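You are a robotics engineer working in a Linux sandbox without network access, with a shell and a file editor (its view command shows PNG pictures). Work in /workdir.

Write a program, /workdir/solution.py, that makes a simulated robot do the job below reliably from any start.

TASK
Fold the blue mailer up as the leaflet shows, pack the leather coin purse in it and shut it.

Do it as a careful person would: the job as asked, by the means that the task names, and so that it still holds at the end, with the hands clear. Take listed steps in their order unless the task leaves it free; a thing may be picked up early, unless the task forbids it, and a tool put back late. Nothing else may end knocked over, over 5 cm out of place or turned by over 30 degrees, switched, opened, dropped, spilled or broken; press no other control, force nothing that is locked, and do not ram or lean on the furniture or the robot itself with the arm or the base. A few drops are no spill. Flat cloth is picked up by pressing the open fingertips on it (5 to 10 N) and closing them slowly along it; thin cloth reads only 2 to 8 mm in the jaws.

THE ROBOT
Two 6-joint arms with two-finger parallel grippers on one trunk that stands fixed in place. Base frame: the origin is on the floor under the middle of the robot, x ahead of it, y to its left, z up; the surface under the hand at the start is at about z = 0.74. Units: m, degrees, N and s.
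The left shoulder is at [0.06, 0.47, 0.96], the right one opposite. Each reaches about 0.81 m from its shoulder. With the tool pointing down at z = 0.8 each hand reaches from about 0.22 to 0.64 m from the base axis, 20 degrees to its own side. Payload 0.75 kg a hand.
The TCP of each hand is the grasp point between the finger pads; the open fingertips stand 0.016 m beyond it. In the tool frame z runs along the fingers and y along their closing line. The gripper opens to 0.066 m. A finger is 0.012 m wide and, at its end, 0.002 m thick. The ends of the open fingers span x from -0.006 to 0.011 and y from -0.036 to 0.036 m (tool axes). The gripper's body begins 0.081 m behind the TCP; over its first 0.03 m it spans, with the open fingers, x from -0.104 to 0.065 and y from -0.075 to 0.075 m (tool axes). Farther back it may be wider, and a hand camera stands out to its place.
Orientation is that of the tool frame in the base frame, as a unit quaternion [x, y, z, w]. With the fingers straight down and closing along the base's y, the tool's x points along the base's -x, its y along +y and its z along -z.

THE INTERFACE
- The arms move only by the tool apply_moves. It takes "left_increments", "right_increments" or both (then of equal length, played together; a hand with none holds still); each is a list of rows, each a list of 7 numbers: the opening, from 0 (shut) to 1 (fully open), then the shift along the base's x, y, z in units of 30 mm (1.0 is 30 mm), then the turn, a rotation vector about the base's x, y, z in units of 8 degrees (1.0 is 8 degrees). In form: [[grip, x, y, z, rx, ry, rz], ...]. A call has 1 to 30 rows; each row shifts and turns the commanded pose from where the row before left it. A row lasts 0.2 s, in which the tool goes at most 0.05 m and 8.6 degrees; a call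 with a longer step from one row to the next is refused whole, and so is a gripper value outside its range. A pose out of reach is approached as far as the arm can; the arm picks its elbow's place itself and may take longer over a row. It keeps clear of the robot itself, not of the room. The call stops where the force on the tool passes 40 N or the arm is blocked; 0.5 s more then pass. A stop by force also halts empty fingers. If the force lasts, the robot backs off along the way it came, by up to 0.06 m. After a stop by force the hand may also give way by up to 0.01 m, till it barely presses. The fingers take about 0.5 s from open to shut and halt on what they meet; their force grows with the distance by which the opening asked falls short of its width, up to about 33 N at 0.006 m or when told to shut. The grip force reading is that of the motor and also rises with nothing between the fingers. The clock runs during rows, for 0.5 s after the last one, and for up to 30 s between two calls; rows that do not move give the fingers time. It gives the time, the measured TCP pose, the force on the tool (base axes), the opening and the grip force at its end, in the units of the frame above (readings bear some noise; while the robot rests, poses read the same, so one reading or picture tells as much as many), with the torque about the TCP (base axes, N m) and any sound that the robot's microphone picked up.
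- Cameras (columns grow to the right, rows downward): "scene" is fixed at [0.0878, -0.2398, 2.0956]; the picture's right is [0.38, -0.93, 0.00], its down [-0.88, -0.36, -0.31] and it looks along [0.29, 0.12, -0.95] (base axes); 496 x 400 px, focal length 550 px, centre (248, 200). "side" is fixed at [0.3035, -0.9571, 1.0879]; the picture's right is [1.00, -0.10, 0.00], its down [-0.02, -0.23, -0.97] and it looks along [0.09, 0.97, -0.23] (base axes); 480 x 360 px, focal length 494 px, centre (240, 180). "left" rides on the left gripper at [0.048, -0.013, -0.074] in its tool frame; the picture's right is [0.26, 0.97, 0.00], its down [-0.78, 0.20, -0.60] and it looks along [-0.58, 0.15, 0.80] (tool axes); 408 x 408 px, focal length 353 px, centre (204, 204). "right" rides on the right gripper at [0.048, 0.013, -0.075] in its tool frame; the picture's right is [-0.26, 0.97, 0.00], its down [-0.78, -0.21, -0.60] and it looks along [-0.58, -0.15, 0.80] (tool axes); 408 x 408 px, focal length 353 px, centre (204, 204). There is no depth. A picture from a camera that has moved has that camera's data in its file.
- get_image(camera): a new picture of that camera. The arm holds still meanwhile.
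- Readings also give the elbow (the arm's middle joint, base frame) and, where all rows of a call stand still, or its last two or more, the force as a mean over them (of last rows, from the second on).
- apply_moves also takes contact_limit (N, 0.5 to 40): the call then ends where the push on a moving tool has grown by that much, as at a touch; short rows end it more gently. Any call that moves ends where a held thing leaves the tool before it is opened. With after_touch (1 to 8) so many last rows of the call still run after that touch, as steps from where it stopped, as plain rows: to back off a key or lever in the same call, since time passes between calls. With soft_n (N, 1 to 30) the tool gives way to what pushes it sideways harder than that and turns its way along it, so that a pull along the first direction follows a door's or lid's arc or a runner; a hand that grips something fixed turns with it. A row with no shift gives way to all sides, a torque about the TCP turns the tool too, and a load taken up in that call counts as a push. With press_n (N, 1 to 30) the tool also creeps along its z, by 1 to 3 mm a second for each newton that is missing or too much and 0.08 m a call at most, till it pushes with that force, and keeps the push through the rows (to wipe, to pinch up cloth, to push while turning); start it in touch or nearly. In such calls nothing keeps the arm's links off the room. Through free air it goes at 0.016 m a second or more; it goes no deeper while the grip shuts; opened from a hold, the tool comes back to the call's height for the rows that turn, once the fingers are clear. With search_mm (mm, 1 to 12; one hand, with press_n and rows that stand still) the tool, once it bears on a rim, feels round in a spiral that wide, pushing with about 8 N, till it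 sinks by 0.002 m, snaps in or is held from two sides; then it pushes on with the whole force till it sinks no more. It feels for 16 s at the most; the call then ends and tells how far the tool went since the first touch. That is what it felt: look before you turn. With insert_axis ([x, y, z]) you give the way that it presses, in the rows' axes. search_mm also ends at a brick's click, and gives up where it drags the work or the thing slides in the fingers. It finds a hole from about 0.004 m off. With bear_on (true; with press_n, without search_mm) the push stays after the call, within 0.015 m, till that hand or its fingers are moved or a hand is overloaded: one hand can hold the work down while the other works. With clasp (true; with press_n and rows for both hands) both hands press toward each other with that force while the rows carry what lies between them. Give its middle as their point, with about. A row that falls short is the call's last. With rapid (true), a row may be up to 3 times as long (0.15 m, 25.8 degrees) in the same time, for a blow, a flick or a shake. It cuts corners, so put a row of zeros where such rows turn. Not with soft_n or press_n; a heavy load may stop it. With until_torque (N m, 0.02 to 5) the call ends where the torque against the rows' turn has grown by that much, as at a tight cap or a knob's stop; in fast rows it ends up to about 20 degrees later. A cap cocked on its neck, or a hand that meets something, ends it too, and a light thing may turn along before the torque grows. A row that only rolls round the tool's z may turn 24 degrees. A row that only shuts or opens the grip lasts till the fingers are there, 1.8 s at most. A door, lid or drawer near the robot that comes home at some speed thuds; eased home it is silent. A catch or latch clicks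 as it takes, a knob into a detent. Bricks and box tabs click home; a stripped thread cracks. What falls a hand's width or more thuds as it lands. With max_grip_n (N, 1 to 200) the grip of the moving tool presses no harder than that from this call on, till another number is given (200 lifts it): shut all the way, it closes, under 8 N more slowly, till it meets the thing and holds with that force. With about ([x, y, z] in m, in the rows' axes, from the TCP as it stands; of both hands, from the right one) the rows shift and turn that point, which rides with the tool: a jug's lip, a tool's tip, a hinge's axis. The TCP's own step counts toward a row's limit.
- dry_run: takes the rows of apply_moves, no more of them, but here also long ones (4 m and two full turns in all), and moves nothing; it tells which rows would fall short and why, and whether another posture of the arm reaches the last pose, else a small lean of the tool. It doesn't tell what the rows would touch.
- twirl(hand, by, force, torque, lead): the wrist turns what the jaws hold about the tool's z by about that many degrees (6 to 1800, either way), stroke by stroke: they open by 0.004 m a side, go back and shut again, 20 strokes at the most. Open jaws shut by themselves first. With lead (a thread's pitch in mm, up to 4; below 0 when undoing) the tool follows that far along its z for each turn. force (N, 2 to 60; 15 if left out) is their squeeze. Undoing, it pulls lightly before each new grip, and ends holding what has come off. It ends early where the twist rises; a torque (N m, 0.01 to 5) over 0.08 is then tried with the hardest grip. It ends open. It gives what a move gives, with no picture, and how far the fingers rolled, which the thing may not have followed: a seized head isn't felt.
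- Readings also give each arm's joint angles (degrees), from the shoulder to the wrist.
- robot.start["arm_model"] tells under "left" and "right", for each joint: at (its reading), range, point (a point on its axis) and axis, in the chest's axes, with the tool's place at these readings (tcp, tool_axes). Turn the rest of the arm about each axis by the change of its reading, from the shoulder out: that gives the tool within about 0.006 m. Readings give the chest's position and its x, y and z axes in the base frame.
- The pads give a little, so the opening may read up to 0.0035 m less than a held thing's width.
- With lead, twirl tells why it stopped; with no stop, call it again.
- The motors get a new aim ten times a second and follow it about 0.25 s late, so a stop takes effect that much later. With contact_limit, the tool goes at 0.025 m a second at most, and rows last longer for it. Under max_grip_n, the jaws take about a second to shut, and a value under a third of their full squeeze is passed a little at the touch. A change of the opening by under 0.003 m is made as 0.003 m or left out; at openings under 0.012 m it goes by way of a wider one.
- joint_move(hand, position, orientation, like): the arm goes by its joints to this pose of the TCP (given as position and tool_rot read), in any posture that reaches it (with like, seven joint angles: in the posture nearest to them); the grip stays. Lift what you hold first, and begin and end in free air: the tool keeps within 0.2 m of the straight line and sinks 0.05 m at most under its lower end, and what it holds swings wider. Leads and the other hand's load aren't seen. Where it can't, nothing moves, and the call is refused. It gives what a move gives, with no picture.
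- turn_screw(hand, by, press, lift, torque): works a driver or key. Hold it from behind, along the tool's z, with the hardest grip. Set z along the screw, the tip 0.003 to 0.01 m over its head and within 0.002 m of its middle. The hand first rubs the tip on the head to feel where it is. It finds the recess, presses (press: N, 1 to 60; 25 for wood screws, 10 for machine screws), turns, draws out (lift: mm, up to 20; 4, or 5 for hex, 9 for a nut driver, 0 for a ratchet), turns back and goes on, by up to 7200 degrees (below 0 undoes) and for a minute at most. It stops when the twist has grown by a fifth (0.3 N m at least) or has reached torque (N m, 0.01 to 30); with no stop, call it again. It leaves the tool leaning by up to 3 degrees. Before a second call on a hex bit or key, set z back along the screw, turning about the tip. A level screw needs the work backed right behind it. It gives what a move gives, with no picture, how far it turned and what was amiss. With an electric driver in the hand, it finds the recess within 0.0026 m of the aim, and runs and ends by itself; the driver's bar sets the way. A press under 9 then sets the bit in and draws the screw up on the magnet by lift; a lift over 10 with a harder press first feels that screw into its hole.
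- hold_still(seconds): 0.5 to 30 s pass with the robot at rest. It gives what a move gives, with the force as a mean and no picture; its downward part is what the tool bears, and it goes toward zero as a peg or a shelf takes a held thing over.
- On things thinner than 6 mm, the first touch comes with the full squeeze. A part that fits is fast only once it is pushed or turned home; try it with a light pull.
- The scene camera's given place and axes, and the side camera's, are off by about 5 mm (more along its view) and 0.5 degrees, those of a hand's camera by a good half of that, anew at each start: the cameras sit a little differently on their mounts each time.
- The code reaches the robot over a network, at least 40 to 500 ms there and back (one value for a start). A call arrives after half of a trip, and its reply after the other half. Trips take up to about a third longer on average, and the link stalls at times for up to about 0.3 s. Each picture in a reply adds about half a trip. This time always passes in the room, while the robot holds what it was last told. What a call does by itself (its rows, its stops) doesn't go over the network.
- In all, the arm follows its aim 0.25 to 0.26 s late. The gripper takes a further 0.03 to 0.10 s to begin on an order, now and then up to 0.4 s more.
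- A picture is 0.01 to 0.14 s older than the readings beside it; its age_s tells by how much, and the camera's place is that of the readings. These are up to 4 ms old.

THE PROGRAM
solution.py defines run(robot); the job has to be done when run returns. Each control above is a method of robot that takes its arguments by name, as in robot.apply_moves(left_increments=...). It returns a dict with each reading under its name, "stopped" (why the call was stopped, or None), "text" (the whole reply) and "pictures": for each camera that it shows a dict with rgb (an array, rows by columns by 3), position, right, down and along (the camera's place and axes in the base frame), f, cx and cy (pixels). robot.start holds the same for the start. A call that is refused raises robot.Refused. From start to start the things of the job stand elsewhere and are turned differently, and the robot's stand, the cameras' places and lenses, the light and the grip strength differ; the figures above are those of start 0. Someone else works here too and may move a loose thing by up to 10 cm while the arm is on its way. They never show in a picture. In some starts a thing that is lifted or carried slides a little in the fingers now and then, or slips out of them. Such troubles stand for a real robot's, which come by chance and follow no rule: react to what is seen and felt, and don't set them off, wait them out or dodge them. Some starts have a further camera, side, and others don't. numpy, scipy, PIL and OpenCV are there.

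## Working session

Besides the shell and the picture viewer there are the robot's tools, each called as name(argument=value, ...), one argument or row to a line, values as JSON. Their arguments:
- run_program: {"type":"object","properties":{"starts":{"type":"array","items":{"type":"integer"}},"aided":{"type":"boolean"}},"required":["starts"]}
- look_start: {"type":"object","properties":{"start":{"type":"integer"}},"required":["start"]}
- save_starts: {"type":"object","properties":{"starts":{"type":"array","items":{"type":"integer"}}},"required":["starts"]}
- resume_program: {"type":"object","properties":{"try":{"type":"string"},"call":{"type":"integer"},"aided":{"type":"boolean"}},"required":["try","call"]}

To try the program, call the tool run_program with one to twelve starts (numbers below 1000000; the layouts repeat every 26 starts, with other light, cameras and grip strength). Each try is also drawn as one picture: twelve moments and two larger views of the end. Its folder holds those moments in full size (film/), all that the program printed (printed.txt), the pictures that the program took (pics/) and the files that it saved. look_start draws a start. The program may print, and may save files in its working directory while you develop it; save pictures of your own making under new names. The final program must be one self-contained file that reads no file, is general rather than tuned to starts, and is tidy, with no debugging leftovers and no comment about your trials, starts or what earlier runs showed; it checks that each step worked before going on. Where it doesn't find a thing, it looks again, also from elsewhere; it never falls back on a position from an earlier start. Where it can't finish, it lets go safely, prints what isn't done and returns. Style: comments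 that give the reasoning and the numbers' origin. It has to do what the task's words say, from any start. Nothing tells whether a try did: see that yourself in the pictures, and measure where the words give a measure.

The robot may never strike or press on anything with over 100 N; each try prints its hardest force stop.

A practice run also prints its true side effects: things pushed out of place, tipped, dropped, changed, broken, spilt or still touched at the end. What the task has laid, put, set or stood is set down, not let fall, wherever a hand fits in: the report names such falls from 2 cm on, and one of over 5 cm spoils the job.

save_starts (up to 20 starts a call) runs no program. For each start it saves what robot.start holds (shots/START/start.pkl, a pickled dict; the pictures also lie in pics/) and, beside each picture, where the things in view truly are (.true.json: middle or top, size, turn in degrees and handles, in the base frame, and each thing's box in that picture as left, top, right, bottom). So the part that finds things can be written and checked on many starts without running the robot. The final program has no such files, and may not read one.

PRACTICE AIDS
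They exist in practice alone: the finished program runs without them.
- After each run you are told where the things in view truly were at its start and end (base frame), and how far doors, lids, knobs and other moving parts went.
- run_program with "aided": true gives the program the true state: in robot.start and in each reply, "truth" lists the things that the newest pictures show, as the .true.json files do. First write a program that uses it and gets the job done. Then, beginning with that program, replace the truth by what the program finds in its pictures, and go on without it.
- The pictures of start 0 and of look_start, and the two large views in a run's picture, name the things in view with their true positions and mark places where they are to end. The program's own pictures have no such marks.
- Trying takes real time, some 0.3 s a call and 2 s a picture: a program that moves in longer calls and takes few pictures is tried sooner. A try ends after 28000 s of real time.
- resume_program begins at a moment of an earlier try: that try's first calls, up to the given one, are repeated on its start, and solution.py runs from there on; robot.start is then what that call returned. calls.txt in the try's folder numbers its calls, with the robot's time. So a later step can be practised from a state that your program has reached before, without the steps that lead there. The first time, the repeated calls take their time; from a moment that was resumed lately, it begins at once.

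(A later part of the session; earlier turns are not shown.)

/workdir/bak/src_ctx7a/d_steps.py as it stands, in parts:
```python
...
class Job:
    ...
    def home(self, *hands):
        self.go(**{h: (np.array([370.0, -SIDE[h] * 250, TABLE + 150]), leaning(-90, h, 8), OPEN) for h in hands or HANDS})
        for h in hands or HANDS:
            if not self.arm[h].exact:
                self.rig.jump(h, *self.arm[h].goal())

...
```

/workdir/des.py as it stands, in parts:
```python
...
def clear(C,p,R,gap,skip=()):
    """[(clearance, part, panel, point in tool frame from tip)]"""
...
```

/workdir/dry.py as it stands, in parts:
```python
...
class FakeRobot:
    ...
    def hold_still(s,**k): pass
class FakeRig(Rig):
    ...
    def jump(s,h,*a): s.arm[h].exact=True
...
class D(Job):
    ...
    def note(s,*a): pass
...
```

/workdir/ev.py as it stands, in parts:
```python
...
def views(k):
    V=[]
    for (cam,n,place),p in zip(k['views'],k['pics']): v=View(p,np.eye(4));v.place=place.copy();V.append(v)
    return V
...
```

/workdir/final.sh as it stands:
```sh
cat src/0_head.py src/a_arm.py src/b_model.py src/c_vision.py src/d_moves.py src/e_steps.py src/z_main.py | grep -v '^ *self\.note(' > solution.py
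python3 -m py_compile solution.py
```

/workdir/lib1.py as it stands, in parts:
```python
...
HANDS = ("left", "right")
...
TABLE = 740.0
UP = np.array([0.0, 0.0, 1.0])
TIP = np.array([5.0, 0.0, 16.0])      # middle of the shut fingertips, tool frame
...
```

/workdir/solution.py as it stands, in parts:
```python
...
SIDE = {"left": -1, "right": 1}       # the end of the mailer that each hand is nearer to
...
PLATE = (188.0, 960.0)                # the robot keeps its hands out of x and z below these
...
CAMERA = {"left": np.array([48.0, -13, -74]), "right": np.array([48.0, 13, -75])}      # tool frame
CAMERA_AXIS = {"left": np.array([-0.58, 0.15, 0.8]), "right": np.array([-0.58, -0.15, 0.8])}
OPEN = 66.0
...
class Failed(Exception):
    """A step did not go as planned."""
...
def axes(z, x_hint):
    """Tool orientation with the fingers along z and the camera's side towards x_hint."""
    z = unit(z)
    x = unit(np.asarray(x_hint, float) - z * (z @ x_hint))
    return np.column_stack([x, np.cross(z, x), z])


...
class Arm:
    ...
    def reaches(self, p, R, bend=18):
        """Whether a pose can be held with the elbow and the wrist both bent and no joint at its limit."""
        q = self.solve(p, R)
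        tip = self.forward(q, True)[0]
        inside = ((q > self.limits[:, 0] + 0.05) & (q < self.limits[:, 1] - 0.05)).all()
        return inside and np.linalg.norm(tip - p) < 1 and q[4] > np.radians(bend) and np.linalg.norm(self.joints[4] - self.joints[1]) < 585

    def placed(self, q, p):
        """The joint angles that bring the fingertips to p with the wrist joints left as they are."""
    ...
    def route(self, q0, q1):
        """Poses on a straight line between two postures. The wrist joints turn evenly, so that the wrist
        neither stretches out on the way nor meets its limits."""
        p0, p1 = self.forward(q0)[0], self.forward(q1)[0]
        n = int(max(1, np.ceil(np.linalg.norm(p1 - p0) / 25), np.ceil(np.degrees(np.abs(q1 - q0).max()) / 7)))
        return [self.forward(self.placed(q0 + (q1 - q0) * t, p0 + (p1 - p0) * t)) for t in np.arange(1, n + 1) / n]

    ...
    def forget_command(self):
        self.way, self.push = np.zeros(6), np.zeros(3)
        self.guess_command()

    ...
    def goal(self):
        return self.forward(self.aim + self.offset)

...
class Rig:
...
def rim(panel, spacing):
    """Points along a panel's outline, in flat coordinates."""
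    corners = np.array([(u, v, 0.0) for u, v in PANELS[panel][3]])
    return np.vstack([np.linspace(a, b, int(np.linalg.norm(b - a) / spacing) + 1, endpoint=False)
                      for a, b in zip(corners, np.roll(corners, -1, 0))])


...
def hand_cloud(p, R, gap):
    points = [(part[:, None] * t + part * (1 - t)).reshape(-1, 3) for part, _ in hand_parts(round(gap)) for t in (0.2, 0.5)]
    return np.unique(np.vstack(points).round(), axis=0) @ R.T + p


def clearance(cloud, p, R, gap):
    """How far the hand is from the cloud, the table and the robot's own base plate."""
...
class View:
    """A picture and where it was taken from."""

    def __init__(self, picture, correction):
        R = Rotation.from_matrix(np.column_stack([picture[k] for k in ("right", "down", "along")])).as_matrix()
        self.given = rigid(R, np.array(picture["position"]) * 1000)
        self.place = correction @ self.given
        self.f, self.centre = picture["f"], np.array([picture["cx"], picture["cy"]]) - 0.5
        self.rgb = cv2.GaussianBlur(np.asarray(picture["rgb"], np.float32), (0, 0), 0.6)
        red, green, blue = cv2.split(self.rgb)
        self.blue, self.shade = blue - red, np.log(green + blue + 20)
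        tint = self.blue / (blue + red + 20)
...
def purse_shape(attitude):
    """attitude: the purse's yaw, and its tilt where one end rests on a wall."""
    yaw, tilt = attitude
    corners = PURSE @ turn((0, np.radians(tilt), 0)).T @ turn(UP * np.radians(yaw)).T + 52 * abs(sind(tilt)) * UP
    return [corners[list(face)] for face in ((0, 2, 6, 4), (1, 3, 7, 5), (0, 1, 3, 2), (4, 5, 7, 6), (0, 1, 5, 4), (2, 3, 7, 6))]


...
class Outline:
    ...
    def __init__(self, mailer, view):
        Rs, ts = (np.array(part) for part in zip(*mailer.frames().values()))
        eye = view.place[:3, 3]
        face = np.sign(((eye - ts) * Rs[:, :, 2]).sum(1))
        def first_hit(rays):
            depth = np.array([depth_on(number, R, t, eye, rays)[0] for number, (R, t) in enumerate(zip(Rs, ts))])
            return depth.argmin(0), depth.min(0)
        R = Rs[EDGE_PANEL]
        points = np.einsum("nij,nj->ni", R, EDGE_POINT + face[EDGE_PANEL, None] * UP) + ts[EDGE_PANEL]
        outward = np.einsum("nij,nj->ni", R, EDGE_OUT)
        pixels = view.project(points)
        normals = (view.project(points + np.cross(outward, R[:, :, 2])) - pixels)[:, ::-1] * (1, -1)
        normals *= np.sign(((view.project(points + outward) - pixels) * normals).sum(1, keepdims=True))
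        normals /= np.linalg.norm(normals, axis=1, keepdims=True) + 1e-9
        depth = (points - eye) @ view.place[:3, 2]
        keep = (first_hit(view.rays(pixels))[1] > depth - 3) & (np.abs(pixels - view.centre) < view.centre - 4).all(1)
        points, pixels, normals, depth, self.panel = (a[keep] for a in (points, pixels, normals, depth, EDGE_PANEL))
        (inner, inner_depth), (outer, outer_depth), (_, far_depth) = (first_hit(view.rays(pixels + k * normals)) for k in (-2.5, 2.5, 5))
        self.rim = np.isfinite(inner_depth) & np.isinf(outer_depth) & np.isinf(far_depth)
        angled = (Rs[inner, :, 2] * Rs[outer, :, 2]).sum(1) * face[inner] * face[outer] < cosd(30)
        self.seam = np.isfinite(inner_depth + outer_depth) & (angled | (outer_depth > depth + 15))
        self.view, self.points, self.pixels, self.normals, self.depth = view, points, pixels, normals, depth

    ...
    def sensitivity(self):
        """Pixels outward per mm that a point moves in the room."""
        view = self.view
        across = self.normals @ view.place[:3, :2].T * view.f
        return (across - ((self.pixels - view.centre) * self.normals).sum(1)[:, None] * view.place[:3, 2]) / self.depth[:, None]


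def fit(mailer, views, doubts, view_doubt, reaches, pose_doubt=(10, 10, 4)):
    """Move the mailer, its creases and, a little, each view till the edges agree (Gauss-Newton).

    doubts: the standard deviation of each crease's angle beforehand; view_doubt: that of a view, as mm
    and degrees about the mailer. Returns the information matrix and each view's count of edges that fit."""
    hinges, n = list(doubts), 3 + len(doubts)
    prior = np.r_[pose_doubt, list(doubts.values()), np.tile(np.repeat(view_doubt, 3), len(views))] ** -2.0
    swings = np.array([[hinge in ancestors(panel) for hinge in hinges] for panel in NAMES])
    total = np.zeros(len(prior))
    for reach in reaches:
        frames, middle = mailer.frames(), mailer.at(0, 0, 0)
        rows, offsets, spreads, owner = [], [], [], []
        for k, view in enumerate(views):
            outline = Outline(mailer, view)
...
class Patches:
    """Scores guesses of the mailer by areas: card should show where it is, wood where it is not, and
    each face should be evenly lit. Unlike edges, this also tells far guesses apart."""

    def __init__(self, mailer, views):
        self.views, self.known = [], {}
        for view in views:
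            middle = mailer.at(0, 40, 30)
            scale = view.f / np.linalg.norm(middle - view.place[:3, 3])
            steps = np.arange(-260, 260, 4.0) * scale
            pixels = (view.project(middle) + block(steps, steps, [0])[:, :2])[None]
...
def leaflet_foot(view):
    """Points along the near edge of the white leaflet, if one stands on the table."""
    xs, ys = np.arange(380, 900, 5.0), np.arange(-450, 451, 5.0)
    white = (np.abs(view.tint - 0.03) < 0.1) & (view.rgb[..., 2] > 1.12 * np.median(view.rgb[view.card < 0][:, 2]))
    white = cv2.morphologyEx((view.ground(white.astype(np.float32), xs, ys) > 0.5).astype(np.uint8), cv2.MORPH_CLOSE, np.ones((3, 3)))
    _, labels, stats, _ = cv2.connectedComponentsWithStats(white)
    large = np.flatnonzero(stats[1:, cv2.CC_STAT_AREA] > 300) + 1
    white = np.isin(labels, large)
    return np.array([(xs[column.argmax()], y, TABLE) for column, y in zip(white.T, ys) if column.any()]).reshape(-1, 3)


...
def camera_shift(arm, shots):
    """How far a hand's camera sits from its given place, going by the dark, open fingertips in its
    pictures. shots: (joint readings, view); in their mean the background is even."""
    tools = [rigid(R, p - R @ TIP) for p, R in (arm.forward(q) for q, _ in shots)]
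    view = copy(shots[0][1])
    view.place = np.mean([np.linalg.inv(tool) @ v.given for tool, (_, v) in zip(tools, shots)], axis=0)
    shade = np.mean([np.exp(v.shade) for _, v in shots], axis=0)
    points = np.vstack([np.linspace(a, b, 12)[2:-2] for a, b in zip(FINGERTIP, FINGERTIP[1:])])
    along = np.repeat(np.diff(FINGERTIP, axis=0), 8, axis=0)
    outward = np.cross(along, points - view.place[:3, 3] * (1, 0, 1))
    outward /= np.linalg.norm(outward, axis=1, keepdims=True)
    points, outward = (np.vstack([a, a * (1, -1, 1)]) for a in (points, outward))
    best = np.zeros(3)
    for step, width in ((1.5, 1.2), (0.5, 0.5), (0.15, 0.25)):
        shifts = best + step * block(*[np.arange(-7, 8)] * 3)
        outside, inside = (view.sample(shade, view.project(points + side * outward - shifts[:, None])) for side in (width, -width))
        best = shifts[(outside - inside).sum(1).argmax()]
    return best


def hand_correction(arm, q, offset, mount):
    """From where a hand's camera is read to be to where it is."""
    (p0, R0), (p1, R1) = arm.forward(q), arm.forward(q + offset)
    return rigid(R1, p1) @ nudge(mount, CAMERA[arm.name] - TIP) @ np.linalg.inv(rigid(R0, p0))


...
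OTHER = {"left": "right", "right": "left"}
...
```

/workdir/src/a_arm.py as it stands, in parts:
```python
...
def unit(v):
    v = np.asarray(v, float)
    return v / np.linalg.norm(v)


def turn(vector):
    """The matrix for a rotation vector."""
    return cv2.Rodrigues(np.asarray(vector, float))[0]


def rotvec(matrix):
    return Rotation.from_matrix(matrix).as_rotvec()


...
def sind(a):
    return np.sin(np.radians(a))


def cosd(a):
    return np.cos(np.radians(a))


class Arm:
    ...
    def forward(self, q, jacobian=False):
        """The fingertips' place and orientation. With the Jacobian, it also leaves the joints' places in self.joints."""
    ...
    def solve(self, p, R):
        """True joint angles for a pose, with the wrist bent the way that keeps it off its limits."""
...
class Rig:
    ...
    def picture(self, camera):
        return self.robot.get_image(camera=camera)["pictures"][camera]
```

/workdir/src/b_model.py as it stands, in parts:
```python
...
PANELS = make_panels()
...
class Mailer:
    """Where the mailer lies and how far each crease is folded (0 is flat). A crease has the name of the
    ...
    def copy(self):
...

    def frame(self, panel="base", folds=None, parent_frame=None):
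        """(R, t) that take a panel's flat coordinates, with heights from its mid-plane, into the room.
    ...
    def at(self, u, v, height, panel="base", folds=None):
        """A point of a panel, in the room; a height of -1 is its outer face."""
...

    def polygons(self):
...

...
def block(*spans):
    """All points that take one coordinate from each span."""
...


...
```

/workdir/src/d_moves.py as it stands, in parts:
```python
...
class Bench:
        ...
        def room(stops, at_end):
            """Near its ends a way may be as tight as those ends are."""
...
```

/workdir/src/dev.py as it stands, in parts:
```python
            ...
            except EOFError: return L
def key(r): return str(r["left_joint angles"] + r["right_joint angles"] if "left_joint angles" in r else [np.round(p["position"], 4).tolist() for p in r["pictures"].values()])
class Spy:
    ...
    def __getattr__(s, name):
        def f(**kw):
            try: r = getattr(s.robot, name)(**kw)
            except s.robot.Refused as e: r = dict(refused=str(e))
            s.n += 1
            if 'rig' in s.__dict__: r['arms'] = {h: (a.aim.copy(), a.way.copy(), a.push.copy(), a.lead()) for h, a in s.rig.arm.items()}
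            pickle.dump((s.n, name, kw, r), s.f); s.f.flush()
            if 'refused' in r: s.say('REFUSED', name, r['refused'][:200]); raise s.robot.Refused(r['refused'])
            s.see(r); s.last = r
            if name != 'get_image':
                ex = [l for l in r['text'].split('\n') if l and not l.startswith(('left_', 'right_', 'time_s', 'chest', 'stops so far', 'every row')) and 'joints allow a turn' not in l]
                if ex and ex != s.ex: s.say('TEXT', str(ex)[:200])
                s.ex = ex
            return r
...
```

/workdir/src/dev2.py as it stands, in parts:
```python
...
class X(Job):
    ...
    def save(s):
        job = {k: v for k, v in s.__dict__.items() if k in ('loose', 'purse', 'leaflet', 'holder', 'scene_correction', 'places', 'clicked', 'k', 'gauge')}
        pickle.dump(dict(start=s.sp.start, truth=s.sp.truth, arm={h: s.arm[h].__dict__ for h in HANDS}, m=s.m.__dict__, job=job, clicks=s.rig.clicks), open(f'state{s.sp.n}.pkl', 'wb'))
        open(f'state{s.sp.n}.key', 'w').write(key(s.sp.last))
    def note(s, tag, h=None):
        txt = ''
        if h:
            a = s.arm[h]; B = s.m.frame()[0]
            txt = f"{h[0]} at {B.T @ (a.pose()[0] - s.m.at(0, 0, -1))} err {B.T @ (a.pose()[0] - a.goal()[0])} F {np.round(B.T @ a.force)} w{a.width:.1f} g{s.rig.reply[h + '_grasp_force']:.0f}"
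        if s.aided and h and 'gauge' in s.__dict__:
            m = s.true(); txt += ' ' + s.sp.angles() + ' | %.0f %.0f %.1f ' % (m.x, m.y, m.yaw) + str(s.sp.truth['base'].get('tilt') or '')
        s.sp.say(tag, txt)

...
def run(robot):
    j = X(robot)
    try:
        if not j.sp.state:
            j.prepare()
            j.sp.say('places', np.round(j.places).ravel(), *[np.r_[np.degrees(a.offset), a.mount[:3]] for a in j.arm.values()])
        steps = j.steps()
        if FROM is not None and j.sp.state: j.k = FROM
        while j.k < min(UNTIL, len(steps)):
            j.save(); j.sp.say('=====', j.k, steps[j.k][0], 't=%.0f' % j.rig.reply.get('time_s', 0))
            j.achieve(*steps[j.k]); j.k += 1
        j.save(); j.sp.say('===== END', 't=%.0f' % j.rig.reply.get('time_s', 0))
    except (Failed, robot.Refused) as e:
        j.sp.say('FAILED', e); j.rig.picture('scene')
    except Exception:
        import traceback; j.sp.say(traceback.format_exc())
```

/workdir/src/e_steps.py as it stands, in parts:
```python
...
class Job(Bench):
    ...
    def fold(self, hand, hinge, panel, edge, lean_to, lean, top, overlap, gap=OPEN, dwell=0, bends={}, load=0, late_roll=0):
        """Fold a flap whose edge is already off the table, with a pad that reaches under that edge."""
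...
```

```bash
cd /workdir && sed -i "s/a\.force/np.array(s.sp.last[h + '_wrist_force'])/; s/s\.rig\.reply\[/s.sp.last[/; s/j\.rig\.reply\.get/j.sp.last.get/g" src/dev2.py && sed -i "s/s.see(r); s.last = r/s.see(r); s.last = r if name != 'get_image' else {**s.last, **r}; s.lastkey = r/" src/dev.py && sed -i "s/write(key(s.sp.last))/write(key(s.sp.__dict__.get('lastkey', s.sp.last)))/" src/dev2.py && cat > src/c_vision.py <<'E'


# ---------------------------------------------------------------- seeing
NAMES = list(PANELS)
# Where a crease can come to rest, by the last word of its name. The table stops most of them at 0, and
# none keeps much over a right angle.
RANGE = {"front": (-3, 92), "back": (-3, 92), "lid": (-60, 93), "tuck": (-30, 92), "wing": (-30, 102), "ear": (-6, 98),
         "outer": (-3, 91), "top": (-6, 96), "inner": (-6, 98)}
# The outline of an open fingertip as the hand's own camera sees it, tool frame.
FINGERTIP = np.array([(-10.8, 35.4, -13.1), (-0.5, 32.5, 15.3), (9.4, 32.8, 16.0), (13.0, 45.6, -6.2)])
PURSE = block((-50, 50), (-23, 23), (4, 22))     # it measures 104 x 50 x 24; this leaves out its rounded edges


def rigid(R, t):
    return np.vstack([np.column_stack([R, t]), (0, 0, 0, 1)])


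def nudge(change, about):
    """The rigid motion for a shift and a turn (three numbers each) about a point."""
    R = turn(np.radians(change[3:]))
    return rigid(R, change[:3] + about - R @ about)


class View:
    """A picture and where it was taken from.

    card is 1 on the blue card and -1 on the wood; orange is 1 on the purse and -0.5 on card or wood."""

    def __init__(self, picture, correction):
        R = Rotation.from_matrix(np.column_stack([picture[k] for k in ("right", "down", "along")])).as_matrix()
        self.given = rigid(R, np.array(picture["position"]) * 1000)
        self.place = correction @ self.given
        self.f, self.centre = picture["f"], np.array([picture["cx"], picture["cy"]]) - 0.5
        self.rgb = cv2.GaussianBlur(np.asarray(picture["rgb"], np.float32), (0, 0), 0.6)
        red, green, blue = cv2.split(self.rgb)
        self.blue, self.shade = blue - red, np.log(green + blue + 20)
        tint = self.blue / (blue + red + 20)
        # With the colour cast taken out, the tint is -0.17 on the wood, -0.31 on the purse and 0.34 on the
        # card. The robot is grey: where a pixel is neither card nor wood, nothing is concluded from it.
        wood = (tint < -0.05) & (red > 70)
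        self.tint = tint - (np.clip(np.median(tint[wood]) + 0.17, -0.07, 0.07) if wood.mean() > 0.05 else 0)
        self.card = (self.tint > 0.24).astype(np.float32) - (self.tint < -0.085)
        hue = (red - green) / np.maximum(red - blue, 1)      # 0.55 on the purse; yellow is 0.1, red 0.8
        orange = (self.tint < -0.245) & (np.abs(hue - 0.53) < 0.18) & (red > 50)
        self.orange = np.where(orange, 1, -0.5 * np.abs(self.card)).astype(np.float32)
        self.card[orange] = 0

    def project(self, points):
        local = (points - self.place[:3, 3]) @ self.place[:3, :3]
        return self.centre + self.f * local[..., :2] / np.maximum(local[..., 2:], 1)

    def rays(self, pixels):
        flat = (pixels - self.centre) / self.f
        return flat @ self.place[:3, :2].T + self.place[:3, 2]

    def sample(self, channel, pixels):
        return cv2.remap(channel, pixels.astype(np.float32), None, cv2.INTER_LINEAR)

    def ground(self, channel, xs, ys):
        """A channel as it appears on the table's plane: rows run along x, columns along y."""
        points = block(ys, xs, [TABLE])[:, [1, 0, 2]].reshape(len(xs), len(ys), 3)
        return self.sample(channel, self.project(points))


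def paint(image, polygons, value):
    for polygon in polygons:
        cv2.fillPoly(image, [np.round(np.clip(polygon, -2000, 2000) * 16).astype(np.int32)], value, shift=4)
    return image


def locate(view, evidence, shape, near, reach, attitudes, cell):
    """Slide and turn a shape over the table, within reach of near, till it covers the most evidence.

    shape(attitude) gives its polygons about its own origin. Returns x, y, attitude and the share that agrees."""
    eye = view.place[:3, 3]

    def cast(polygon):
        points = polygon + (*near, TABLE)
        return (eye + (points - eye) * ((eye[2] - TABLE) / np.maximum(eye[2] - points[:, 2:], 30)))[:, :2] - near

    shadows = {attitude: [cast(polygon) / cell for polygon in shape(attitude)] for attitude in attitudes}
    corners = np.vstack([polygon for shadow in shadows.values() for polygon in shadow])
    low, high = np.floor(corners.min(0)).astype(int) - 1, np.ceil(corners.max(0)).astype(int) + 2
    steps = int(reach / cell)
    seen = view.ground(evidence, *(near[k] + cell * np.arange(low[k] - steps, high[k] + steps) for k in (0, 1)))
    best = (-np.inf,)
    for attitude, shadow in shadows.items():
        template = paint(np.zeros(high - low, np.float32), [(polygon - low)[:, ::-1] for polygon in shadow], 1)
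        _, score, _, (column, row) = cv2.minMaxLoc(cv2.matchTemplate(seen, template, cv2.TM_CCORR))
        x, y = near[0] + (row - steps) * cell, near[1] + (column - steps) * cell
        best = max(best, (score, x, y, attitude, score / template.sum()))
    return best[1:]


def mailer_shape(mailer):
    """A shape for locate: the mailer as it is folded now, with its yaw as the attitude."""
    def shape(yaw):
        m = Mailer(0, 0, yaw)
        m.fold = mailer.fold
        return [polygon - TABLE * UP for polygon in m.polygons()]
    return shape


def purse_shape(attitude):
    """attitude: the purse's yaw, and its tilt where one end rests on a wall."""
    yaw, tilt = attitude
    corners = PURSE @ turn((0, np.radians(tilt), 0)).T @ turn(UP * np.radians(yaw)).T + 52 * abs(sind(tilt)) * UP
    faces = (0, 2, 6, 4), (1, 3, 7, 5), (0, 1, 3, 2), (4, 5, 7, 6), (0, 1, 5, 4), (2, 3, 7, 6)
    return [corners[list(face)] for face in faces]


def make_edges():
    """Points 4.5 mm apart on all outlines: panel number, flat position and the direction out of the panel."""
    rows = []
    for number, panel in enumerate(NAMES):
        corners = np.array(PANELS[panel][3], np.float32)
        sense = np.sign(cv2.contourArea(corners, True))
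        for a, b in zip(corners, np.roll(corners, -1, 0)):
            n, (du, dv) = int(np.linalg.norm(b - a) / 4.5), unit(b - a)
            if n > 1:
                rows += [(number, *(a + (b - a) * (k + 0.5) / n), 0, sense * dv, -sense * du, 0) for k in range(n)]
    rows = np.array(rows)
    return rows[:, 0].astype(int), rows[:, 1:4], rows[:, 4:]


def make_chart():
    """Which panel lies where on the blank, two cells to a mm."""
    chart = np.full((704, 780), -1, np.int16)
    for number, panel in enumerate(NAMES):
        paint(chart, [2 * (np.array(PANELS[panel][3]) - CHART_CORNER)], number)
    return chart


EDGE_PANEL, EDGE_POINT, EDGE_OUT = make_edges()
CHART_CORNER = np.array([-195, -105])
CHART = make_chart()


def ancestors(panel):
    """The creases that carry a panel, from its own inward."""
    return [panel] + ancestors(PANELS[panel][0]) if panel != "base" else []


def depth_on(number, R, t, eye, rays):
    """How far along each ray the near face of a panel is met; infinite for a miss."""
    origin, rays = (eye - t) @ R, rays @ R
    depth = (np.sign(origin[2]) - origin[2]) / (rays[:, 2] + 1e-9)
    cells = np.clip(2 * (origin[:2] + depth[:, None] * rays[:, :2] - CHART_CORNER) + 0.5, 0, (779, 703)).astype(int)
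    return np.where((CHART[cells[:, 1], cells[:, 0]] == number) & (depth > 0), depth, np.inf)


class Outline:
    """The mailer's edges as one view should show them. A rim has the table beyond it; a seam has card
    on both sides, which differs in shade since it is turned by over 30 degrees or lies well behind."""

    def __init__(self, mailer, view):
        Rs, ts = (np.array(part) for part in zip(*mailer.frames().values()))
        eye = view.place[:3, 3]
        face = np.sign(((eye - ts) * Rs[:, :, 2]).sum(1))

        def first_hit(pixels):
            rays = view.rays(pixels)
            depth = np.array([depth_on(number, R, t, eye, rays) for number, (R, t) in enumerate(zip(Rs, ts))])
            return depth.argmin(0), depth.min(0)

        R = Rs[EDGE_PANEL]
        points = np.einsum("nij,nj->ni", R, EDGE_POINT + face[EDGE_PANEL, None] * UP) + ts[EDGE_PANEL]
        outward = np.einsum("nij,nj->ni", R, EDGE_OUT)
        pixels = view.project(points)
        normals = (view.project(points + np.cross(outward, R[:, :, 2])) - pixels)[:, ::-1] * (1, -1)
        normals *= np.sign(((view.project(points + outward) - pixels) * normals).sum(1, keepdims=True))
        normals /= np.linalg.norm(normals, axis=1, keepdims=True) + 1e-9
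        depth = (points - eye) @ view.place[:3, 2]
        seen = (first_hit(pixels)[1] > depth - 3) & (np.abs(pixels - view.centre) < view.centre - 4).all(1)
        points, pixels, normals, depth, self.panel = (a[seen] for a in (points, pixels, normals, depth, EDGE_PANEL))
        (inner, inner_depth), (outer, outer_depth), (_, far_depth) = (
            first_hit(pixels + k * normals) for k in (-2.5, 2.5, 5))
        self.rim = np.isfinite(inner_depth) & np.isinf(outer_depth) & np.isinf(far_depth)
        angled = (Rs[inner, :, 2] * Rs[outer, :, 2]).sum(1) * face[inner] * face[outer] < cosd(30)
        self.seam = np.isfinite(inner_depth + outer_depth) & (angled | (outer_depth > depth + 15))
        self.view, self.points, self.pixels, self.normals, self.depth = view, points, pixels, normals, depth

    def measure(self, reach):
        """How many pixels outward of each point the picture shows an edge; NaN for none within reach.
        An edge counts only with the right colours 3 pixels to either side, which rules out the robot's."""
        view, steps = self.view, np.arange(-reach - 3, reach + 3.1, 0.5)
        lines = self.pixels[:, None] + steps[:, None] * self.normals[:, None]
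        card, blue, shade = (view.sample(channel, lines) for channel in (view.card, view.blue, view.shade))
        # Both slopes are scaled so that a plain edge has 1 or more and the pictures' grain well under a half.
        fall = np.maximum(blue[:, :-2] - blue[:, 2:], 0) / 25
        step = np.abs(shade[:, :-2] - shade[:, 2:]) / 0.06
        slope = np.where(self.rim[:, None], fall, step)
        beyond = np.where(self.rim[:, None], card[:, 12:] < -0.5, self.seam[:, None] & (card[:, 12:] > 0.5))
        expected = (card[:, :-12] > 0.5) & beyond
        nearness = 1 - 0.4 * np.abs(steps[6:-6]) / reach
        score = (np.minimum(slope[:, 5:-5], 3) * nearness + 0.01 * slope[:, 5:-5]) * expected
        around = score.argmax(1)[:, None] + np.arange(1, 10)
        weights = np.take_along_axis(slope, around, 1) ** 2 + 1e-9
        offset = (weights * steps[around + 1]).sum(1) / weights.sum(1)
        return np.where(score.max(1) > 0.45, offset, np.nan)

    def sensitivity(self):
        """Pixels outward per mm that a point moves in the room."""
        view = self.view
        across = self.normals @ view.place[:3, :2].T * view.f
        along = ((self.pixels - view.centre) * self.normals).sum(1)[:, None] * view.place[:3, 2]
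        return (across - along) / self.depth[:, None]


def fit(mailer, views, doubts, view_doubt, reaches, pose_doubt=(10, 10, 4)):
    """Move the mailer, its creases and, a little, each view till the edges agree (Gauss-Newton).

    The doubts are standard deviations beforehand: of each crease's angle, of a view (a shift and a turn
    about the mailer), and of the mailer's x, y and yaw. reaches: how many pixels off an edge is sought
    in each round. Returns the information matrix and each view's count of edges that fit."""
    hinges, n = list(doubts), 3 + len(doubts)
    prior = np.r_[pose_doubt, list(doubts.values()), np.tile(np.repeat(view_doubt, 3), len(views))] ** -2.0
    swings = np.array([[hinge in ancestors(panel) for hinge in hinges] for panel in NAMES])
    total = np.zeros(len(prior))
    for reach in reaches:
        frames, middle = mailer.frames(), mailer.at(0, 0, 0)
        rows, offsets, spreads, owner = [], [], [], []
        for k, view in enumerate(views):
            outline = Outline(mailer, view)
            if not len(outline.points):
                continue
            offset, g = outline.measure(reach), outline.sensitivity()
            moment = np.radians(np.cross(outline.points - middle, g))
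            J = np.zeros((len(g), len(prior)))
            J[:, :2], J[:, 2] = g[:, :2], moment[:, 2]
            for column, hinge in enumerate(hinges):
                (R, t), (_, crease, away, _) = frames[hinge], PANELS[hinge]
                lever, axis = outline.points - (t + R @ (*crease, 0)), R @ (away[1], -away[0], 0)
                J[:, 3 + column] = swings[outline.panel, column] * np.radians(np.cross(lever, g) @ axis)
            J[:, n + 6 * k:n + 6 * k + 6] = -np.hstack([g, moment])
            found = np.isfinite(offset)
            rows.append(J[found])
            offsets.append(offset[found])
            # Neighbouring points share their errors, so each counts for less than its own noise says.
            spreads.append(np.where(outline.rim, 1.2, 3.0)[found])
            owner.append(np.full(found.sum(), k))
        if not rows:
            return np.diag(prior), np.zeros(len(views), int)
        J, offset, spread, owner = np.vstack(rows), *map(np.concatenate, (offsets, spreads, owner))
        change, scale = np.zeros(len(prior)), max(0.7, reach / 4)
        for width in (3, 1.5, 1, 1):      # Cauchy weights that narrow step by step shut false edges out
            weight = 1 / (1 + ((offset - J @ change) / (width * scale)) ** 2) / spread ** 2
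            information = J.T @ (J * weight[:, None]) + np.diag(prior)
            change = np.linalg.solve(information, J.T @ (weight * offset) - prior * total)
        total += change
        mailer.x, mailer.y, mailer.yaw = np.array([mailer.x, mailer.y, mailer.yaw]) + change[:3]
        for hinge, by in zip(hinges, change[3:]):
            mailer.fold[hinge] += by
        for k, view in enumerate(views):
            view.place = nudge(change[n + 6 * k:n + 6 * k + 6], middle) @ view.place
    return information, np.bincount(owner[np.abs(offset - J @ change) < 1], minlength=len(views))


def possible(hinge, angle):
    low, high = RANGE[hinge.split()[-1]]
    return low <= angle <= high


class Patches:
    """Scores guesses of the mailer by areas: card should show where it is, wood where it is not, and
    each face should be evenly lit. Unlike edges, this also tells far guesses apart."""

    def __init__(self, mailer, views):
        self.views, self.known = [], {}
        for view in views:
            # Samples 4 mm apart, far enough round the mailer to cover it even if it was moved by 10 cm.
            middle = mailer.at(0, 40, 30)
            scale = view.f / np.linalg.norm(middle - view.place[:3, 3])
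            steps = np.arange(-260, 260, 4.0) * scale
            pixels = (view.project(middle) + block(steps, steps, [0])[:, :2])[None]
            card, shade = (view.sample(channel, pixels)[0] for channel in (view.card, view.shade))
            sure = np.abs(card) > 0.9
            self.views.append((view.place[:3, 3], view.rays(pixels[0, sure]), card[sure] > 0, shade[sure]))

    def cost(self, mailer):
        """1 for each sample of the wrong colour, and up to 0.6 for each that is a fifth off its face's shade."""
        frames, total = mailer.frames(), 0
        for k, (eye, rays, card, shade) in enumerate(self.views):
            nearest, owner = np.full(len(rays), np.inf), np.zeros(len(rays), int)
            for number, (R, t) in enumerate(frames.values()):
                key = (k, number, R.round(4).tobytes(), t.round(2).tobytes())
                if key not in self.known:
                    depth = depth_on(number, R, t, eye, rays)
                    hits = np.flatnonzero(np.isfinite(depth))
                    self.known[key] = hits, depth[hits]
                hits, depth = self.known[key]
                front = depth < nearest[hits]
                nearest[hits[front]], owner[hits[front]] = depth[front], number
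            covered = np.isfinite(nearest)
            owner, shade = owner[covered & card], shade[covered & card]
            mean = np.bincount(owner, shade) / np.maximum(np.bincount(owner), 1)
            total += (covered != card).sum() + 0.6 * np.minimum(((shade - mean[owner]) / 0.2) ** 2, 1).sum()
        return total

    def search(self, mailer, hinges):
        """Try each of these creases all through its range, alone and against one that carries it. A small
        cost per degree keeps a crease that no view shows at its expected angle."""
        expected = dict(mailer.fold)

        def cost(folds):
            mailer.fold = folds
            return self.cost(mailer) + 0.5 * sum(abs(folds[h] - expected[h]) for h in hinges)

        moves = [{h: 1} for h in hinges] + [{a: 1, b: -1} for a in hinges for b in hinges if a in ancestors(b)[1:]]
        best = dict(expected)
        for steps in (np.arange(-120, 121, 6), np.arange(-100, 101, 4), np.arange(-6, 7, 2)):
            for move in moves:
                guesses = [{**best, **{h: best[h] + sense * step for h, sense in move.items()}} for step in steps]
                best = min([best] + [g for g in guesses if all(possible(h, g[h]) for h in move)], key=cost)
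        mailer.fold = best


def track(mailer, views, loose):
    """The mailer as the views show it, and how many edge points bear that out.
    loose: the creases that may be far from what is expected."""
    loose = sorted(({"back", "lid"} | set(loose)) - mailer.firm)     # these two stand tall and are easily brushed
    expected, mailer, patches = mailer, mailer.copy(), Patches(mailer, views)
    patches.search(mailer, loose)
    # It may also have been moved as a whole, by 10 cm or so. That is believed only if it explains the
    # pictures clearly better.
    for moved in (expected.copy(), mailer.copy()):
        here, yaws = np.array([moved.x, moved.y]), moved.yaw + np.arange(-48, 49, 3)
        moved.x, moved.y, moved.yaw, _ = locate(views[0], views[0].card, mailer_shape(moved), here, 140, yaws, 3)
        if np.hypot(moved.x - expected.x, moved.y - expected.y) + abs(moved.yaw - expected.yaw) > 6:
            patches.search(moved, loose)
            if patches.cost(moved) < 0.85 * patches.cost(mailer):
                mailer = moved
    doubts = {hinge: 8.0 if hinge in loose else 2.0 for hinge in mailer.fold if hinge not in mailer.firm}
    _, counts = fit(mailer, views, doubts, (0.8, 0.2), (8, 5, 3, 2))
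    return mailer, counts.sum()


def leaflet_foot(view):
    """Points along the near edge of the white leaflet, if one stands on the table."""
    xs, ys = np.arange(380, 900, 5.0), np.arange(-450, 451, 5.0)
    # In blue, the paper is 1.6 to 2.1 times as bright as the wood, and the robot's grey 1.25 times at most.
    wood = np.median(view.rgb[view.card < 0][:, 2])
    white = (np.abs(view.tint - 0.03) < 0.1) & (view.rgb[..., 2] > 1.33 * wood)
    white = (view.ground(white.astype(np.float32), xs, ys) > 0.5).astype(np.uint8)
    _, labels, stats, _ = cv2.connectedComponentsWithStats(cv2.morphologyEx(white, cv2.MORPH_CLOSE, np.ones((3, 3))))
    white = np.isin(labels, np.flatnonzero(stats[1:, cv2.CC_STAT_AREA] > 300) + 1)      # 75 square cm or more
    return np.array([(xs[column.argmax()], y, TABLE) for column, y in zip(white.T, ys) if column.any()]).reshape(-1, 3)


# ---------------------------------------------------------------- gauging the arms
def register(mailer, view):
    """Correct a view by the flat blank in it. Returns the information on its place, or None where under
    60 edge points (a quarter of a metre of outline) fit. Up to 6 degrees of error make some 50 mm."""
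    here = np.array([mailer.x, mailer.y])
    x, y, yaw, _ = locate(view, view.card, mailer_shape(mailer), here, 60, mailer.yaw + np.arange(-10, 11, 2), 3)
    view.place = nudge(np.r_[here - (x, y), 0, 0, 0, mailer.yaw - yaw], np.array([x, y, TABLE])) @ view.place
    information, count = fit(mailer, [view], {}, (12, 3), (14, 10, 7, 5, 3, 2), (1e-3,) * 3)
    return information[3:, 3:] if count[0] >= 60 else None


def camera_shift(arm, shots):
    """How far a hand's camera sits from its given place, going by the dark, open fingertips in its
    pictures. shots: (joint readings, view); in their mean the background is even."""
    tools = [rigid(R, p - R @ TIP) for p, R in (arm.forward(q) for q, _ in shots)]
    view = copy(shots[0][1])
    view.place = np.mean([np.linalg.inv(tool) @ v.given for tool, (_, v) in zip(tools, shots)], axis=0)
    shade = np.mean([np.exp(v.shade) for _, v in shots], axis=0)
    points = np.vstack([np.linspace(a, b, 12)[2:-2] for a, b in zip(FINGERTIP, FINGERTIP[1:])])
    along = np.repeat(np.diff(FINGERTIP, axis=0), 8, axis=0)
    outward = np.cross(along, points - view.place[:3, 3] * (1, 0, 1))
    outward /= np.linalg.norm(outward, axis=1, keepdims=True)
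    points, outward = (np.vstack([a, a * (1, -1, 1)]) for a in (points, outward))
    best = np.zeros(3)
    for step, width in ((1.5, 1.2), (0.5, 0.5), (0.15, 0.25)):      # coarse to fine, for the most contrast
        shifts = best + step * block(*[np.arange(-7, 8)] * 3)
        outside, inside = (view.sample(shade, view.project(points + side * outward - shifts[:, None]))
                           for side in (width, -width))
        best = shifts[(outside - inside).sum(1).argmax()]
    return best


def hand_correction(arm, q, offset, mount):
    """From where a hand's camera is read to be to where it is."""
    (p0, R0), (p1, R1) = arm.forward(q), arm.forward(q + offset)
    return rigid(R1, p1) @ nudge(mount, CAMERA[arm.name] - TIP) @ np.linalg.inv(rigid(R0, p0))


def adjust(arms, sightings, middle):
    """Set the joints' offsets and the cameras' mounts so that all views of one blank agree.

    sightings: (hand, joint readings, registered view, its information). Returns the motion that takes the
    blank from where it was assumed to where it is, and each sighting's misfit in standard deviations."""
    # The errors to be expected: the blank's x, y and yaw; for each arm its joints, and its camera's given ones.
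    spread = np.r_[15, 15, 3, np.tile(np.repeat((2.0, 3.0, 0.3), (6, 3, 3)), 2)]
    # Beyond its own error, each view has that of the joints' play: about 0.6 mm and 0.12 degrees.
    play = np.diag(np.repeat((0.6, 0.12), 3) ** 2)
    whiten = [np.linalg.inv(np.linalg.cholesky(np.linalg.inv(information) + play)) for *_, information in sightings]
    shifts = {h: camera_shift(arms[h], [(q, view) for hand, q, view, _ in sightings if hand == h]) for h in HANDS}

    def unpack(x):
        x = x * spread
        parts = {h: (np.radians(v[:6]), v[6:]) for h, v in zip(HANDS, x[3:].reshape(2, 12))}
        return nudge(np.r_[x[:2], 0, 0, 0, x[2]], middle), parts

    def misfits(x):
        blank, parts = unpack(x)
        result = []
        for (hand, q, view, _), W in zip(sightings, whiten):
            T = blank @ view.place @ np.linalg.inv(hand_correction(arms[hand], q, *parts[hand]) @ view.given)
            result.append(W @ np.r_[T[:3, :3] @ middle + T[:3, 3] - middle, np.degrees(rotvec(T[:3, :3]))])
        return np.array(result)

    def residuals(x):
        # The fingertips, which the camera places to about 0.4 mm, tell its mount from the last joints' offsets.
        tips = [mount[:3] + np.cross(np.radians(mount[3:]), TIP - CAMERA[h]) - shifts[h]
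                for h, (_, mount) in unpack(x)[1].items()]
        return np.r_[(misfits(x) * weights[:, None]).ravel(), np.ravel(tips) / 0.4, x]

    x, weights = np.zeros(len(spread)), np.ones(len(sightings))
    for _ in range(3):
        x = least_squares(residuals, x, method="lm", xtol=1e-3, ftol=1e-3).x
        misfit = np.sqrt((misfits(x) ** 2).mean(1))
        weights = 1 / np.sqrt(1 + (misfit / 2) ** 2)
    blank, parts = unpack(x)
    for hand, (offset, mount) in parts.items():
        arms[hand].offset, arms[hand].mount = offset, mount
    return blank, misfit
E
```

```text
(no output)
```

```bash
cd /workdir && cat > src/d_moves.py <<'E'


# ---------------------------------------------------------------- getting about and looking
def leaning(yaw, hand, lean, towards=0.0, roll=0.0):
    """The hand leans from upright towards its own side (0) or the robot (90). Unrolled, its camera is
    on the low side; rolled by 90 it faces the robot and the fingers close along the lean."""
    s = SIDE[hand]
    d = np.array([s * cosd(towards), -sind(towards), 0])
    R = axes(-sind(lean) * d - cosd(lean) * UP, cosd(lean) * d - sind(lean) * UP)
    return turn(UP * np.radians(yaw)) @ R @ turn(UP * np.radians(s * roll))


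class Bench:
    """What is known of the table, and how to get about over it."""

    def __init__(self, robot):
        self.rig = Rig(robot)
        self.arm = self.rig.arm
        self.m = None                      # the mailer
        self.loose = set()                 # its creases that were worked since the last look
        self.purse = None                  # x, y and yaw, as last seen
        self.leaflet = np.zeros((0, 3))    # points along its foot
        self.holder = None                 # the hand that holds the mailer down
        self.scene_correction = np.eye(4)  # from the scene camera's given place to its true one

    def at(self, hand, u, v, z):
        """A point by the mailer: u towards this hand's side, z above the table."""
        return self.m.at(SIDE[hand] * u, v, z - 1)

    def tilt(self, hand, lean, towards=0.0, roll=0.0):
        return leaning(self.m.yaw, hand, lean, towards, roll)

    def obstacles(self, hand):
        """Points on everything that this hand must not brush."""
        other = self.arm[OTHER[hand]]
        clouds = [hand_cloud(*other.goal(), other.gap)]
        # The leaflet leans back by about 35 degrees; to be safe it is taken to stand steeper than that.
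        clouds += [self.leaflet[::2] + (0.55 * z, 0, z) for z in range(0, 300, 12)]
        if self.m:
            clouds.append(self.m.cloud())
        if self.purse is not None:
            top = block(range(-52, 53, 8), range(-24, 25, 8), [24])
            clouds.append(top @ turn(UP * np.radians(self.purse[2])).T + (*self.purse[:2], TABLE))
        return np.vstack(clouds)

    def plan(self, hand, p, R, gap):
        """The shortest of some ways to a pose on which the hand keeps 10 mm clear of everything: straight,
        or by a point behind, above or outside of either end."""
        arm, cloud = self.arm[hand], self.obstacles(hand)
        q0, q1 = arm.aim + arm.offset, arm.solve(p, R)
        p0, R0 = arm.goal()
        out = np.array([0, -SIDE[hand], 0])
        ends = [(p0, clearance(cloud, p0, R0, arm.gap)), (p, clearance(cloud, p, R, gap))]

        def escapes(q, tip, R):
            shifts = -50 * R[:, 2], 60 * UP, -100 * R[:, 2], 130 * UP, 90 * out + 40 * UP, 150 * out + 80 * UP
            return [(0, q)] + [(np.linalg.norm(d), arm.placed(q, tip + d)) for d in shifts]

        def leg(a, b, width):
            return [(*pose, width) for pose in arm.route(a, b)] if a is not b else []

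        def needed(point):
            """Near its ends a way may be as tight as those ends are."""
            return min(10, *(c + 0.15 * np.linalg.norm(point - tip) - 1 for tip, c in ends))

        def room(stops):
            return min((clearance(cloud, *stop) - needed(stop[0]) for stop in stops), default=0)

        outs = [(cost, q, leg(q0, q, arm.gap)) for cost, q in escapes(q0, p0, R0)]
        ins = [(cost, q, leg(q, q1, gap)) for cost, q in escapes(q1, p, R)]
        outs, ins = ([way for way in ways if room(way[2]) >= 0] for ways in (outs, ins))
        best = (-np.inf, None)
        for first, last in sorted(product(outs, ins), key=lambda pair: pair[0][0] + pair[1][0]):
            middle = leg(first[1], last[1], gap)
            best = max(best, (room(middle), first[2] + middle + last[2]), key=lambda way: way[0])
            if best[0] >= 0:
                break
        if best[0] < -6:      # 4 mm are left then, twice the hand's error
            raise Failed(f"no free way for the {hand} hand")
        return best[1]

    def go(self, **goals):
        """Take hands through free air to (tip, orientation, gap)."""
        self.rig.move(step=40, **{hand: self.plan(hand, *goal[:3]) for hand, goal in goals.items()})

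    def rise(self, hand, *by):
        """Stop pushing and move off to these offsets: outward, towards the lid and up."""
        arm = self.arm[hand]
        arm.push = np.zeros(3)
        p = arm.goal()[0]
        self.rig.move(**{hand: [(p + self.m.frame()[0] @ (SIDE[hand] * u, v, z),) for u, v, z in by]})
        if hand == self.holder:
            self.holder = None

    def overlook(self, hand, x, y):
        """A pose out of the way, from which the hand's camera sees this spot from the side and above."""
        return np.array([np.clip(x, 300, 450), y - SIDE[hand] * 250, TABLE + 150]), leaning(-90, hand, 8), OPEN

    def settle(self, goals):
        """Go to these poses unless the hands are about there, and use the rest to learn their commands anew."""
        goals = {h: goal for h, goal in goals.items()
                 if np.linalg.norm(goal[0] - self.arm[h].goal()[0]) > 25 or self.arm[h].gap < OPEN}
        if goals:
            self.go(**goals)
        for hand, arm in self.arm.items():
            if hand != self.holder and not arm.exact:
                self.rig.jump(hand, *arm.goal())

    def aside(self):
        """Both hands out of the scene camera's view of the work."""
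        self.settle({h: (np.array([330.0, -SIDE[h] * 420, TABLE + 220]), leaning(-90, h, 8), OPEN) for h in HANDS})

    def view(self, camera):
        picture, arm = self.rig.picture(camera), self.arm.get(camera)
        return View(picture, hand_correction(arm, arm.q, arm.offset, arm.mount) if arm else self.scene_correction)

    def look(self):
        """Withdraw the free hands and see how the mailer stands. Returns how far it has moved."""
        free = [h for h in HANDS if h != self.holder]
        x, y, _ = (self.m.at(0, -51, 0) + self.m.at(0, 198, 0, "lid")) / 2
        self.settle({h: self.overlook(h, x - 20, y) for h in free})
        return self.update([self.view(camera) for camera in ("scene", *free)])

    def update(self, views):
        before = self.m.at(0, 0, 0)
        self.m, edges = track(self.m, views, sorted(self.loose))
        if edges < 40:      # less outline than one long side of the box
            raise Failed("the mailer is not seen where it was")
        self.loose = set()
        return np.linalg.norm(self.m.at(0, 0, 0) - before)

    def find_blank(self):
        """Find the flat blank anywhere in reach, in the scene camera's picture or, failing that, in a hand's."""
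        self.aside()
        middle, shape = np.array([380.0, 0]), mailer_shape(Mailer(0, 0, 0))
        for camera in ("scene", "scene", *HANDS):
            if camera in HANDS:
                self.settle({camera: self.overlook(camera, *middle)})
            view = self.view(camera)
            if camera == "scene":
                self.leaflet = leaflet_foot(view)
            *pose, share = locate(view, view.card, shape, middle, 330, np.arange(-270, 90, 5), 5)
            if share > 0.45:
                blank = Mailer(*pose)
                fit(blank, [view], {}, (0.01, 0.001), (5, 3, 2))
                return blank
        raise Failed("the mailer was not found")

    def viewpoints(self, hand, count):
        """Poses that show the blank from postures as unlike each other as can be, in the order of a short tour."""
        arm, cloud, poses, postures = self.arm[hand], self.obstacles(hand), [], []
        for lean, towards, roll, distance in product((0, 18, 36, 52), (-30, 10, 50), range(-90, 91, 45), (260, 330)):
            R = leaning(-90, hand, lean, towards, roll)
            axis = R @ CAMERA_AXIS[hand]
            p = self.m.at(0, 45, 0) - distance * axis - R @ (CAMERA[hand] - TIP)
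            # The arm is not gauged yet, so it keeps well off everything.
            if axis[2] < -0.5 and p[2] > TABLE + 75 and arm.reaches(p, R, 25) and clearance(cloud, p, R, OPEN) > 23:
                poses.append((p, R, OPEN))
                postures.append(arm.solve(p, R) * (2, 2, 2, 1, 1.5, 0.7))      # the inner joints move the hand most
        apart = np.linalg.norm(np.array(postures)[:, None] - postures, axis=2)
        chosen = [int(apart.sum(1).argmax())]
        while len(chosen) < min(count, len(poses)):
            chosen.append(int(apart[chosen].min(0).argmax()))
        tour = [chosen.pop(0)]
        while chosen:
            tour.append(chosen.pop(int(apart[tour[-1], chosen].argmin())))
        return [poses[k] for k in tour]

    def sight(self, hand):
        """Ten pictures of the blank, of which each gives six measures of the arm's twelve unknowns."""
        sightings = []
        for pose in self.viewpoints(hand, 10):
            self.go(**{hand: pose})
            view = self.view(hand)
            information = register(self.m, view)
            if information is not None:
                sightings.append((hand, self.arm[hand].q.copy(), view, information))
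        self.aside()
        return sightings

    def survey(self):
        """Find the blank and use it as a gauge: the hands are read up to 20 mm from where they are, and
        the folds need about 2 mm."""
        for hand, arm in self.arm.items():
            self.rig.jump(hand, *arm.pose())
        self.m = self.find_blank()
        for _ in range(3):
            before, sightings = self.m, [self.sight(hand) for hand in HANDS]
            self.m = self.find_blank()
            # The sightings are of use only if nobody has moved the blank meanwhile, and if they agree.
            moved = sum(np.linalg.norm(self.m.at(0, v, 0) - before.at(0, v, 0)) for v in (0, 150))
            if moved < 5 and min(map(len, sightings)) >= 5:
                motion, misfit = adjust(self.arm, sum(sightings, []), before.at(0, 0, 0))
                self.note("gauged %d %s" % (len(misfit), misfit.round(1)))
                if np.median(misfit) < 2.5:
                    break
        else:
            raise Failed("the arms could not be gauged on the blank")
        x, y, *_ = motion @ (*before.at(0, 0, 0), 1)
        self.m = Mailer(x, y, before.yaw + np.degrees(rotvec(motion[:3, :3])[2]))
        # The blank, now placed for the hands, in turn gauges the scene camera.
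        view = self.view("scene")
        view.place = motion @ view.place
        fit(self.m.copy(), [view], {}, (8, 0.5), (4, 3, 2, 2), (1e-3,) * 3)
        self.scene_correction = view.place @ np.linalg.inv(view.given)
        self.leaflet = leaflet_foot(view)

    def in_box(self, point):
        """(u, v) of a point on the table."""
        return (np.asarray(point[:2]) - (self.m.x, self.m.y)) @ self.m.frame()[0][:2, :2]

    def at_box(self, point):
        """Whether a purse with its middle here is in the finished box or may lean on it."""
        return bool(self.m.firm) and (np.abs(self.in_box(point)) < (150, 80)).all()

    def spot_purse(self, camera, near, reach):
        """The purse's x, y and yaw, or None where under a third of it is seen. Coarsely first, then to 1 mm."""
        view = self.view(camera)
        attitudes = product(range(-180, 0, 6), [0])
        x, y, (yaw, _), _ = locate(view, view.orange, purse_shape, np.array(near[:2]), reach, attitudes, 3)
        tilts, reach = ((-30, 0, 30), 24) if self.at_box((x, y)) else ([0], 10)
        attitudes = product(yaw + np.arange(-9, 10, 1.5), tilts)
        x, y, (yaw, _), share = locate(view, view.orange, purse_shape, np.array([x, y]), reach, attitudes, 1)
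        self.note("purse %s %s %.2f" % (camera, np.round([x, y, yaw]), share))
        return np.array([x, y, yaw]) if share > 0.3 else None

    def find_purse(self):
        """Look closely where the scene camera shows the purse or where it just was, then all over the
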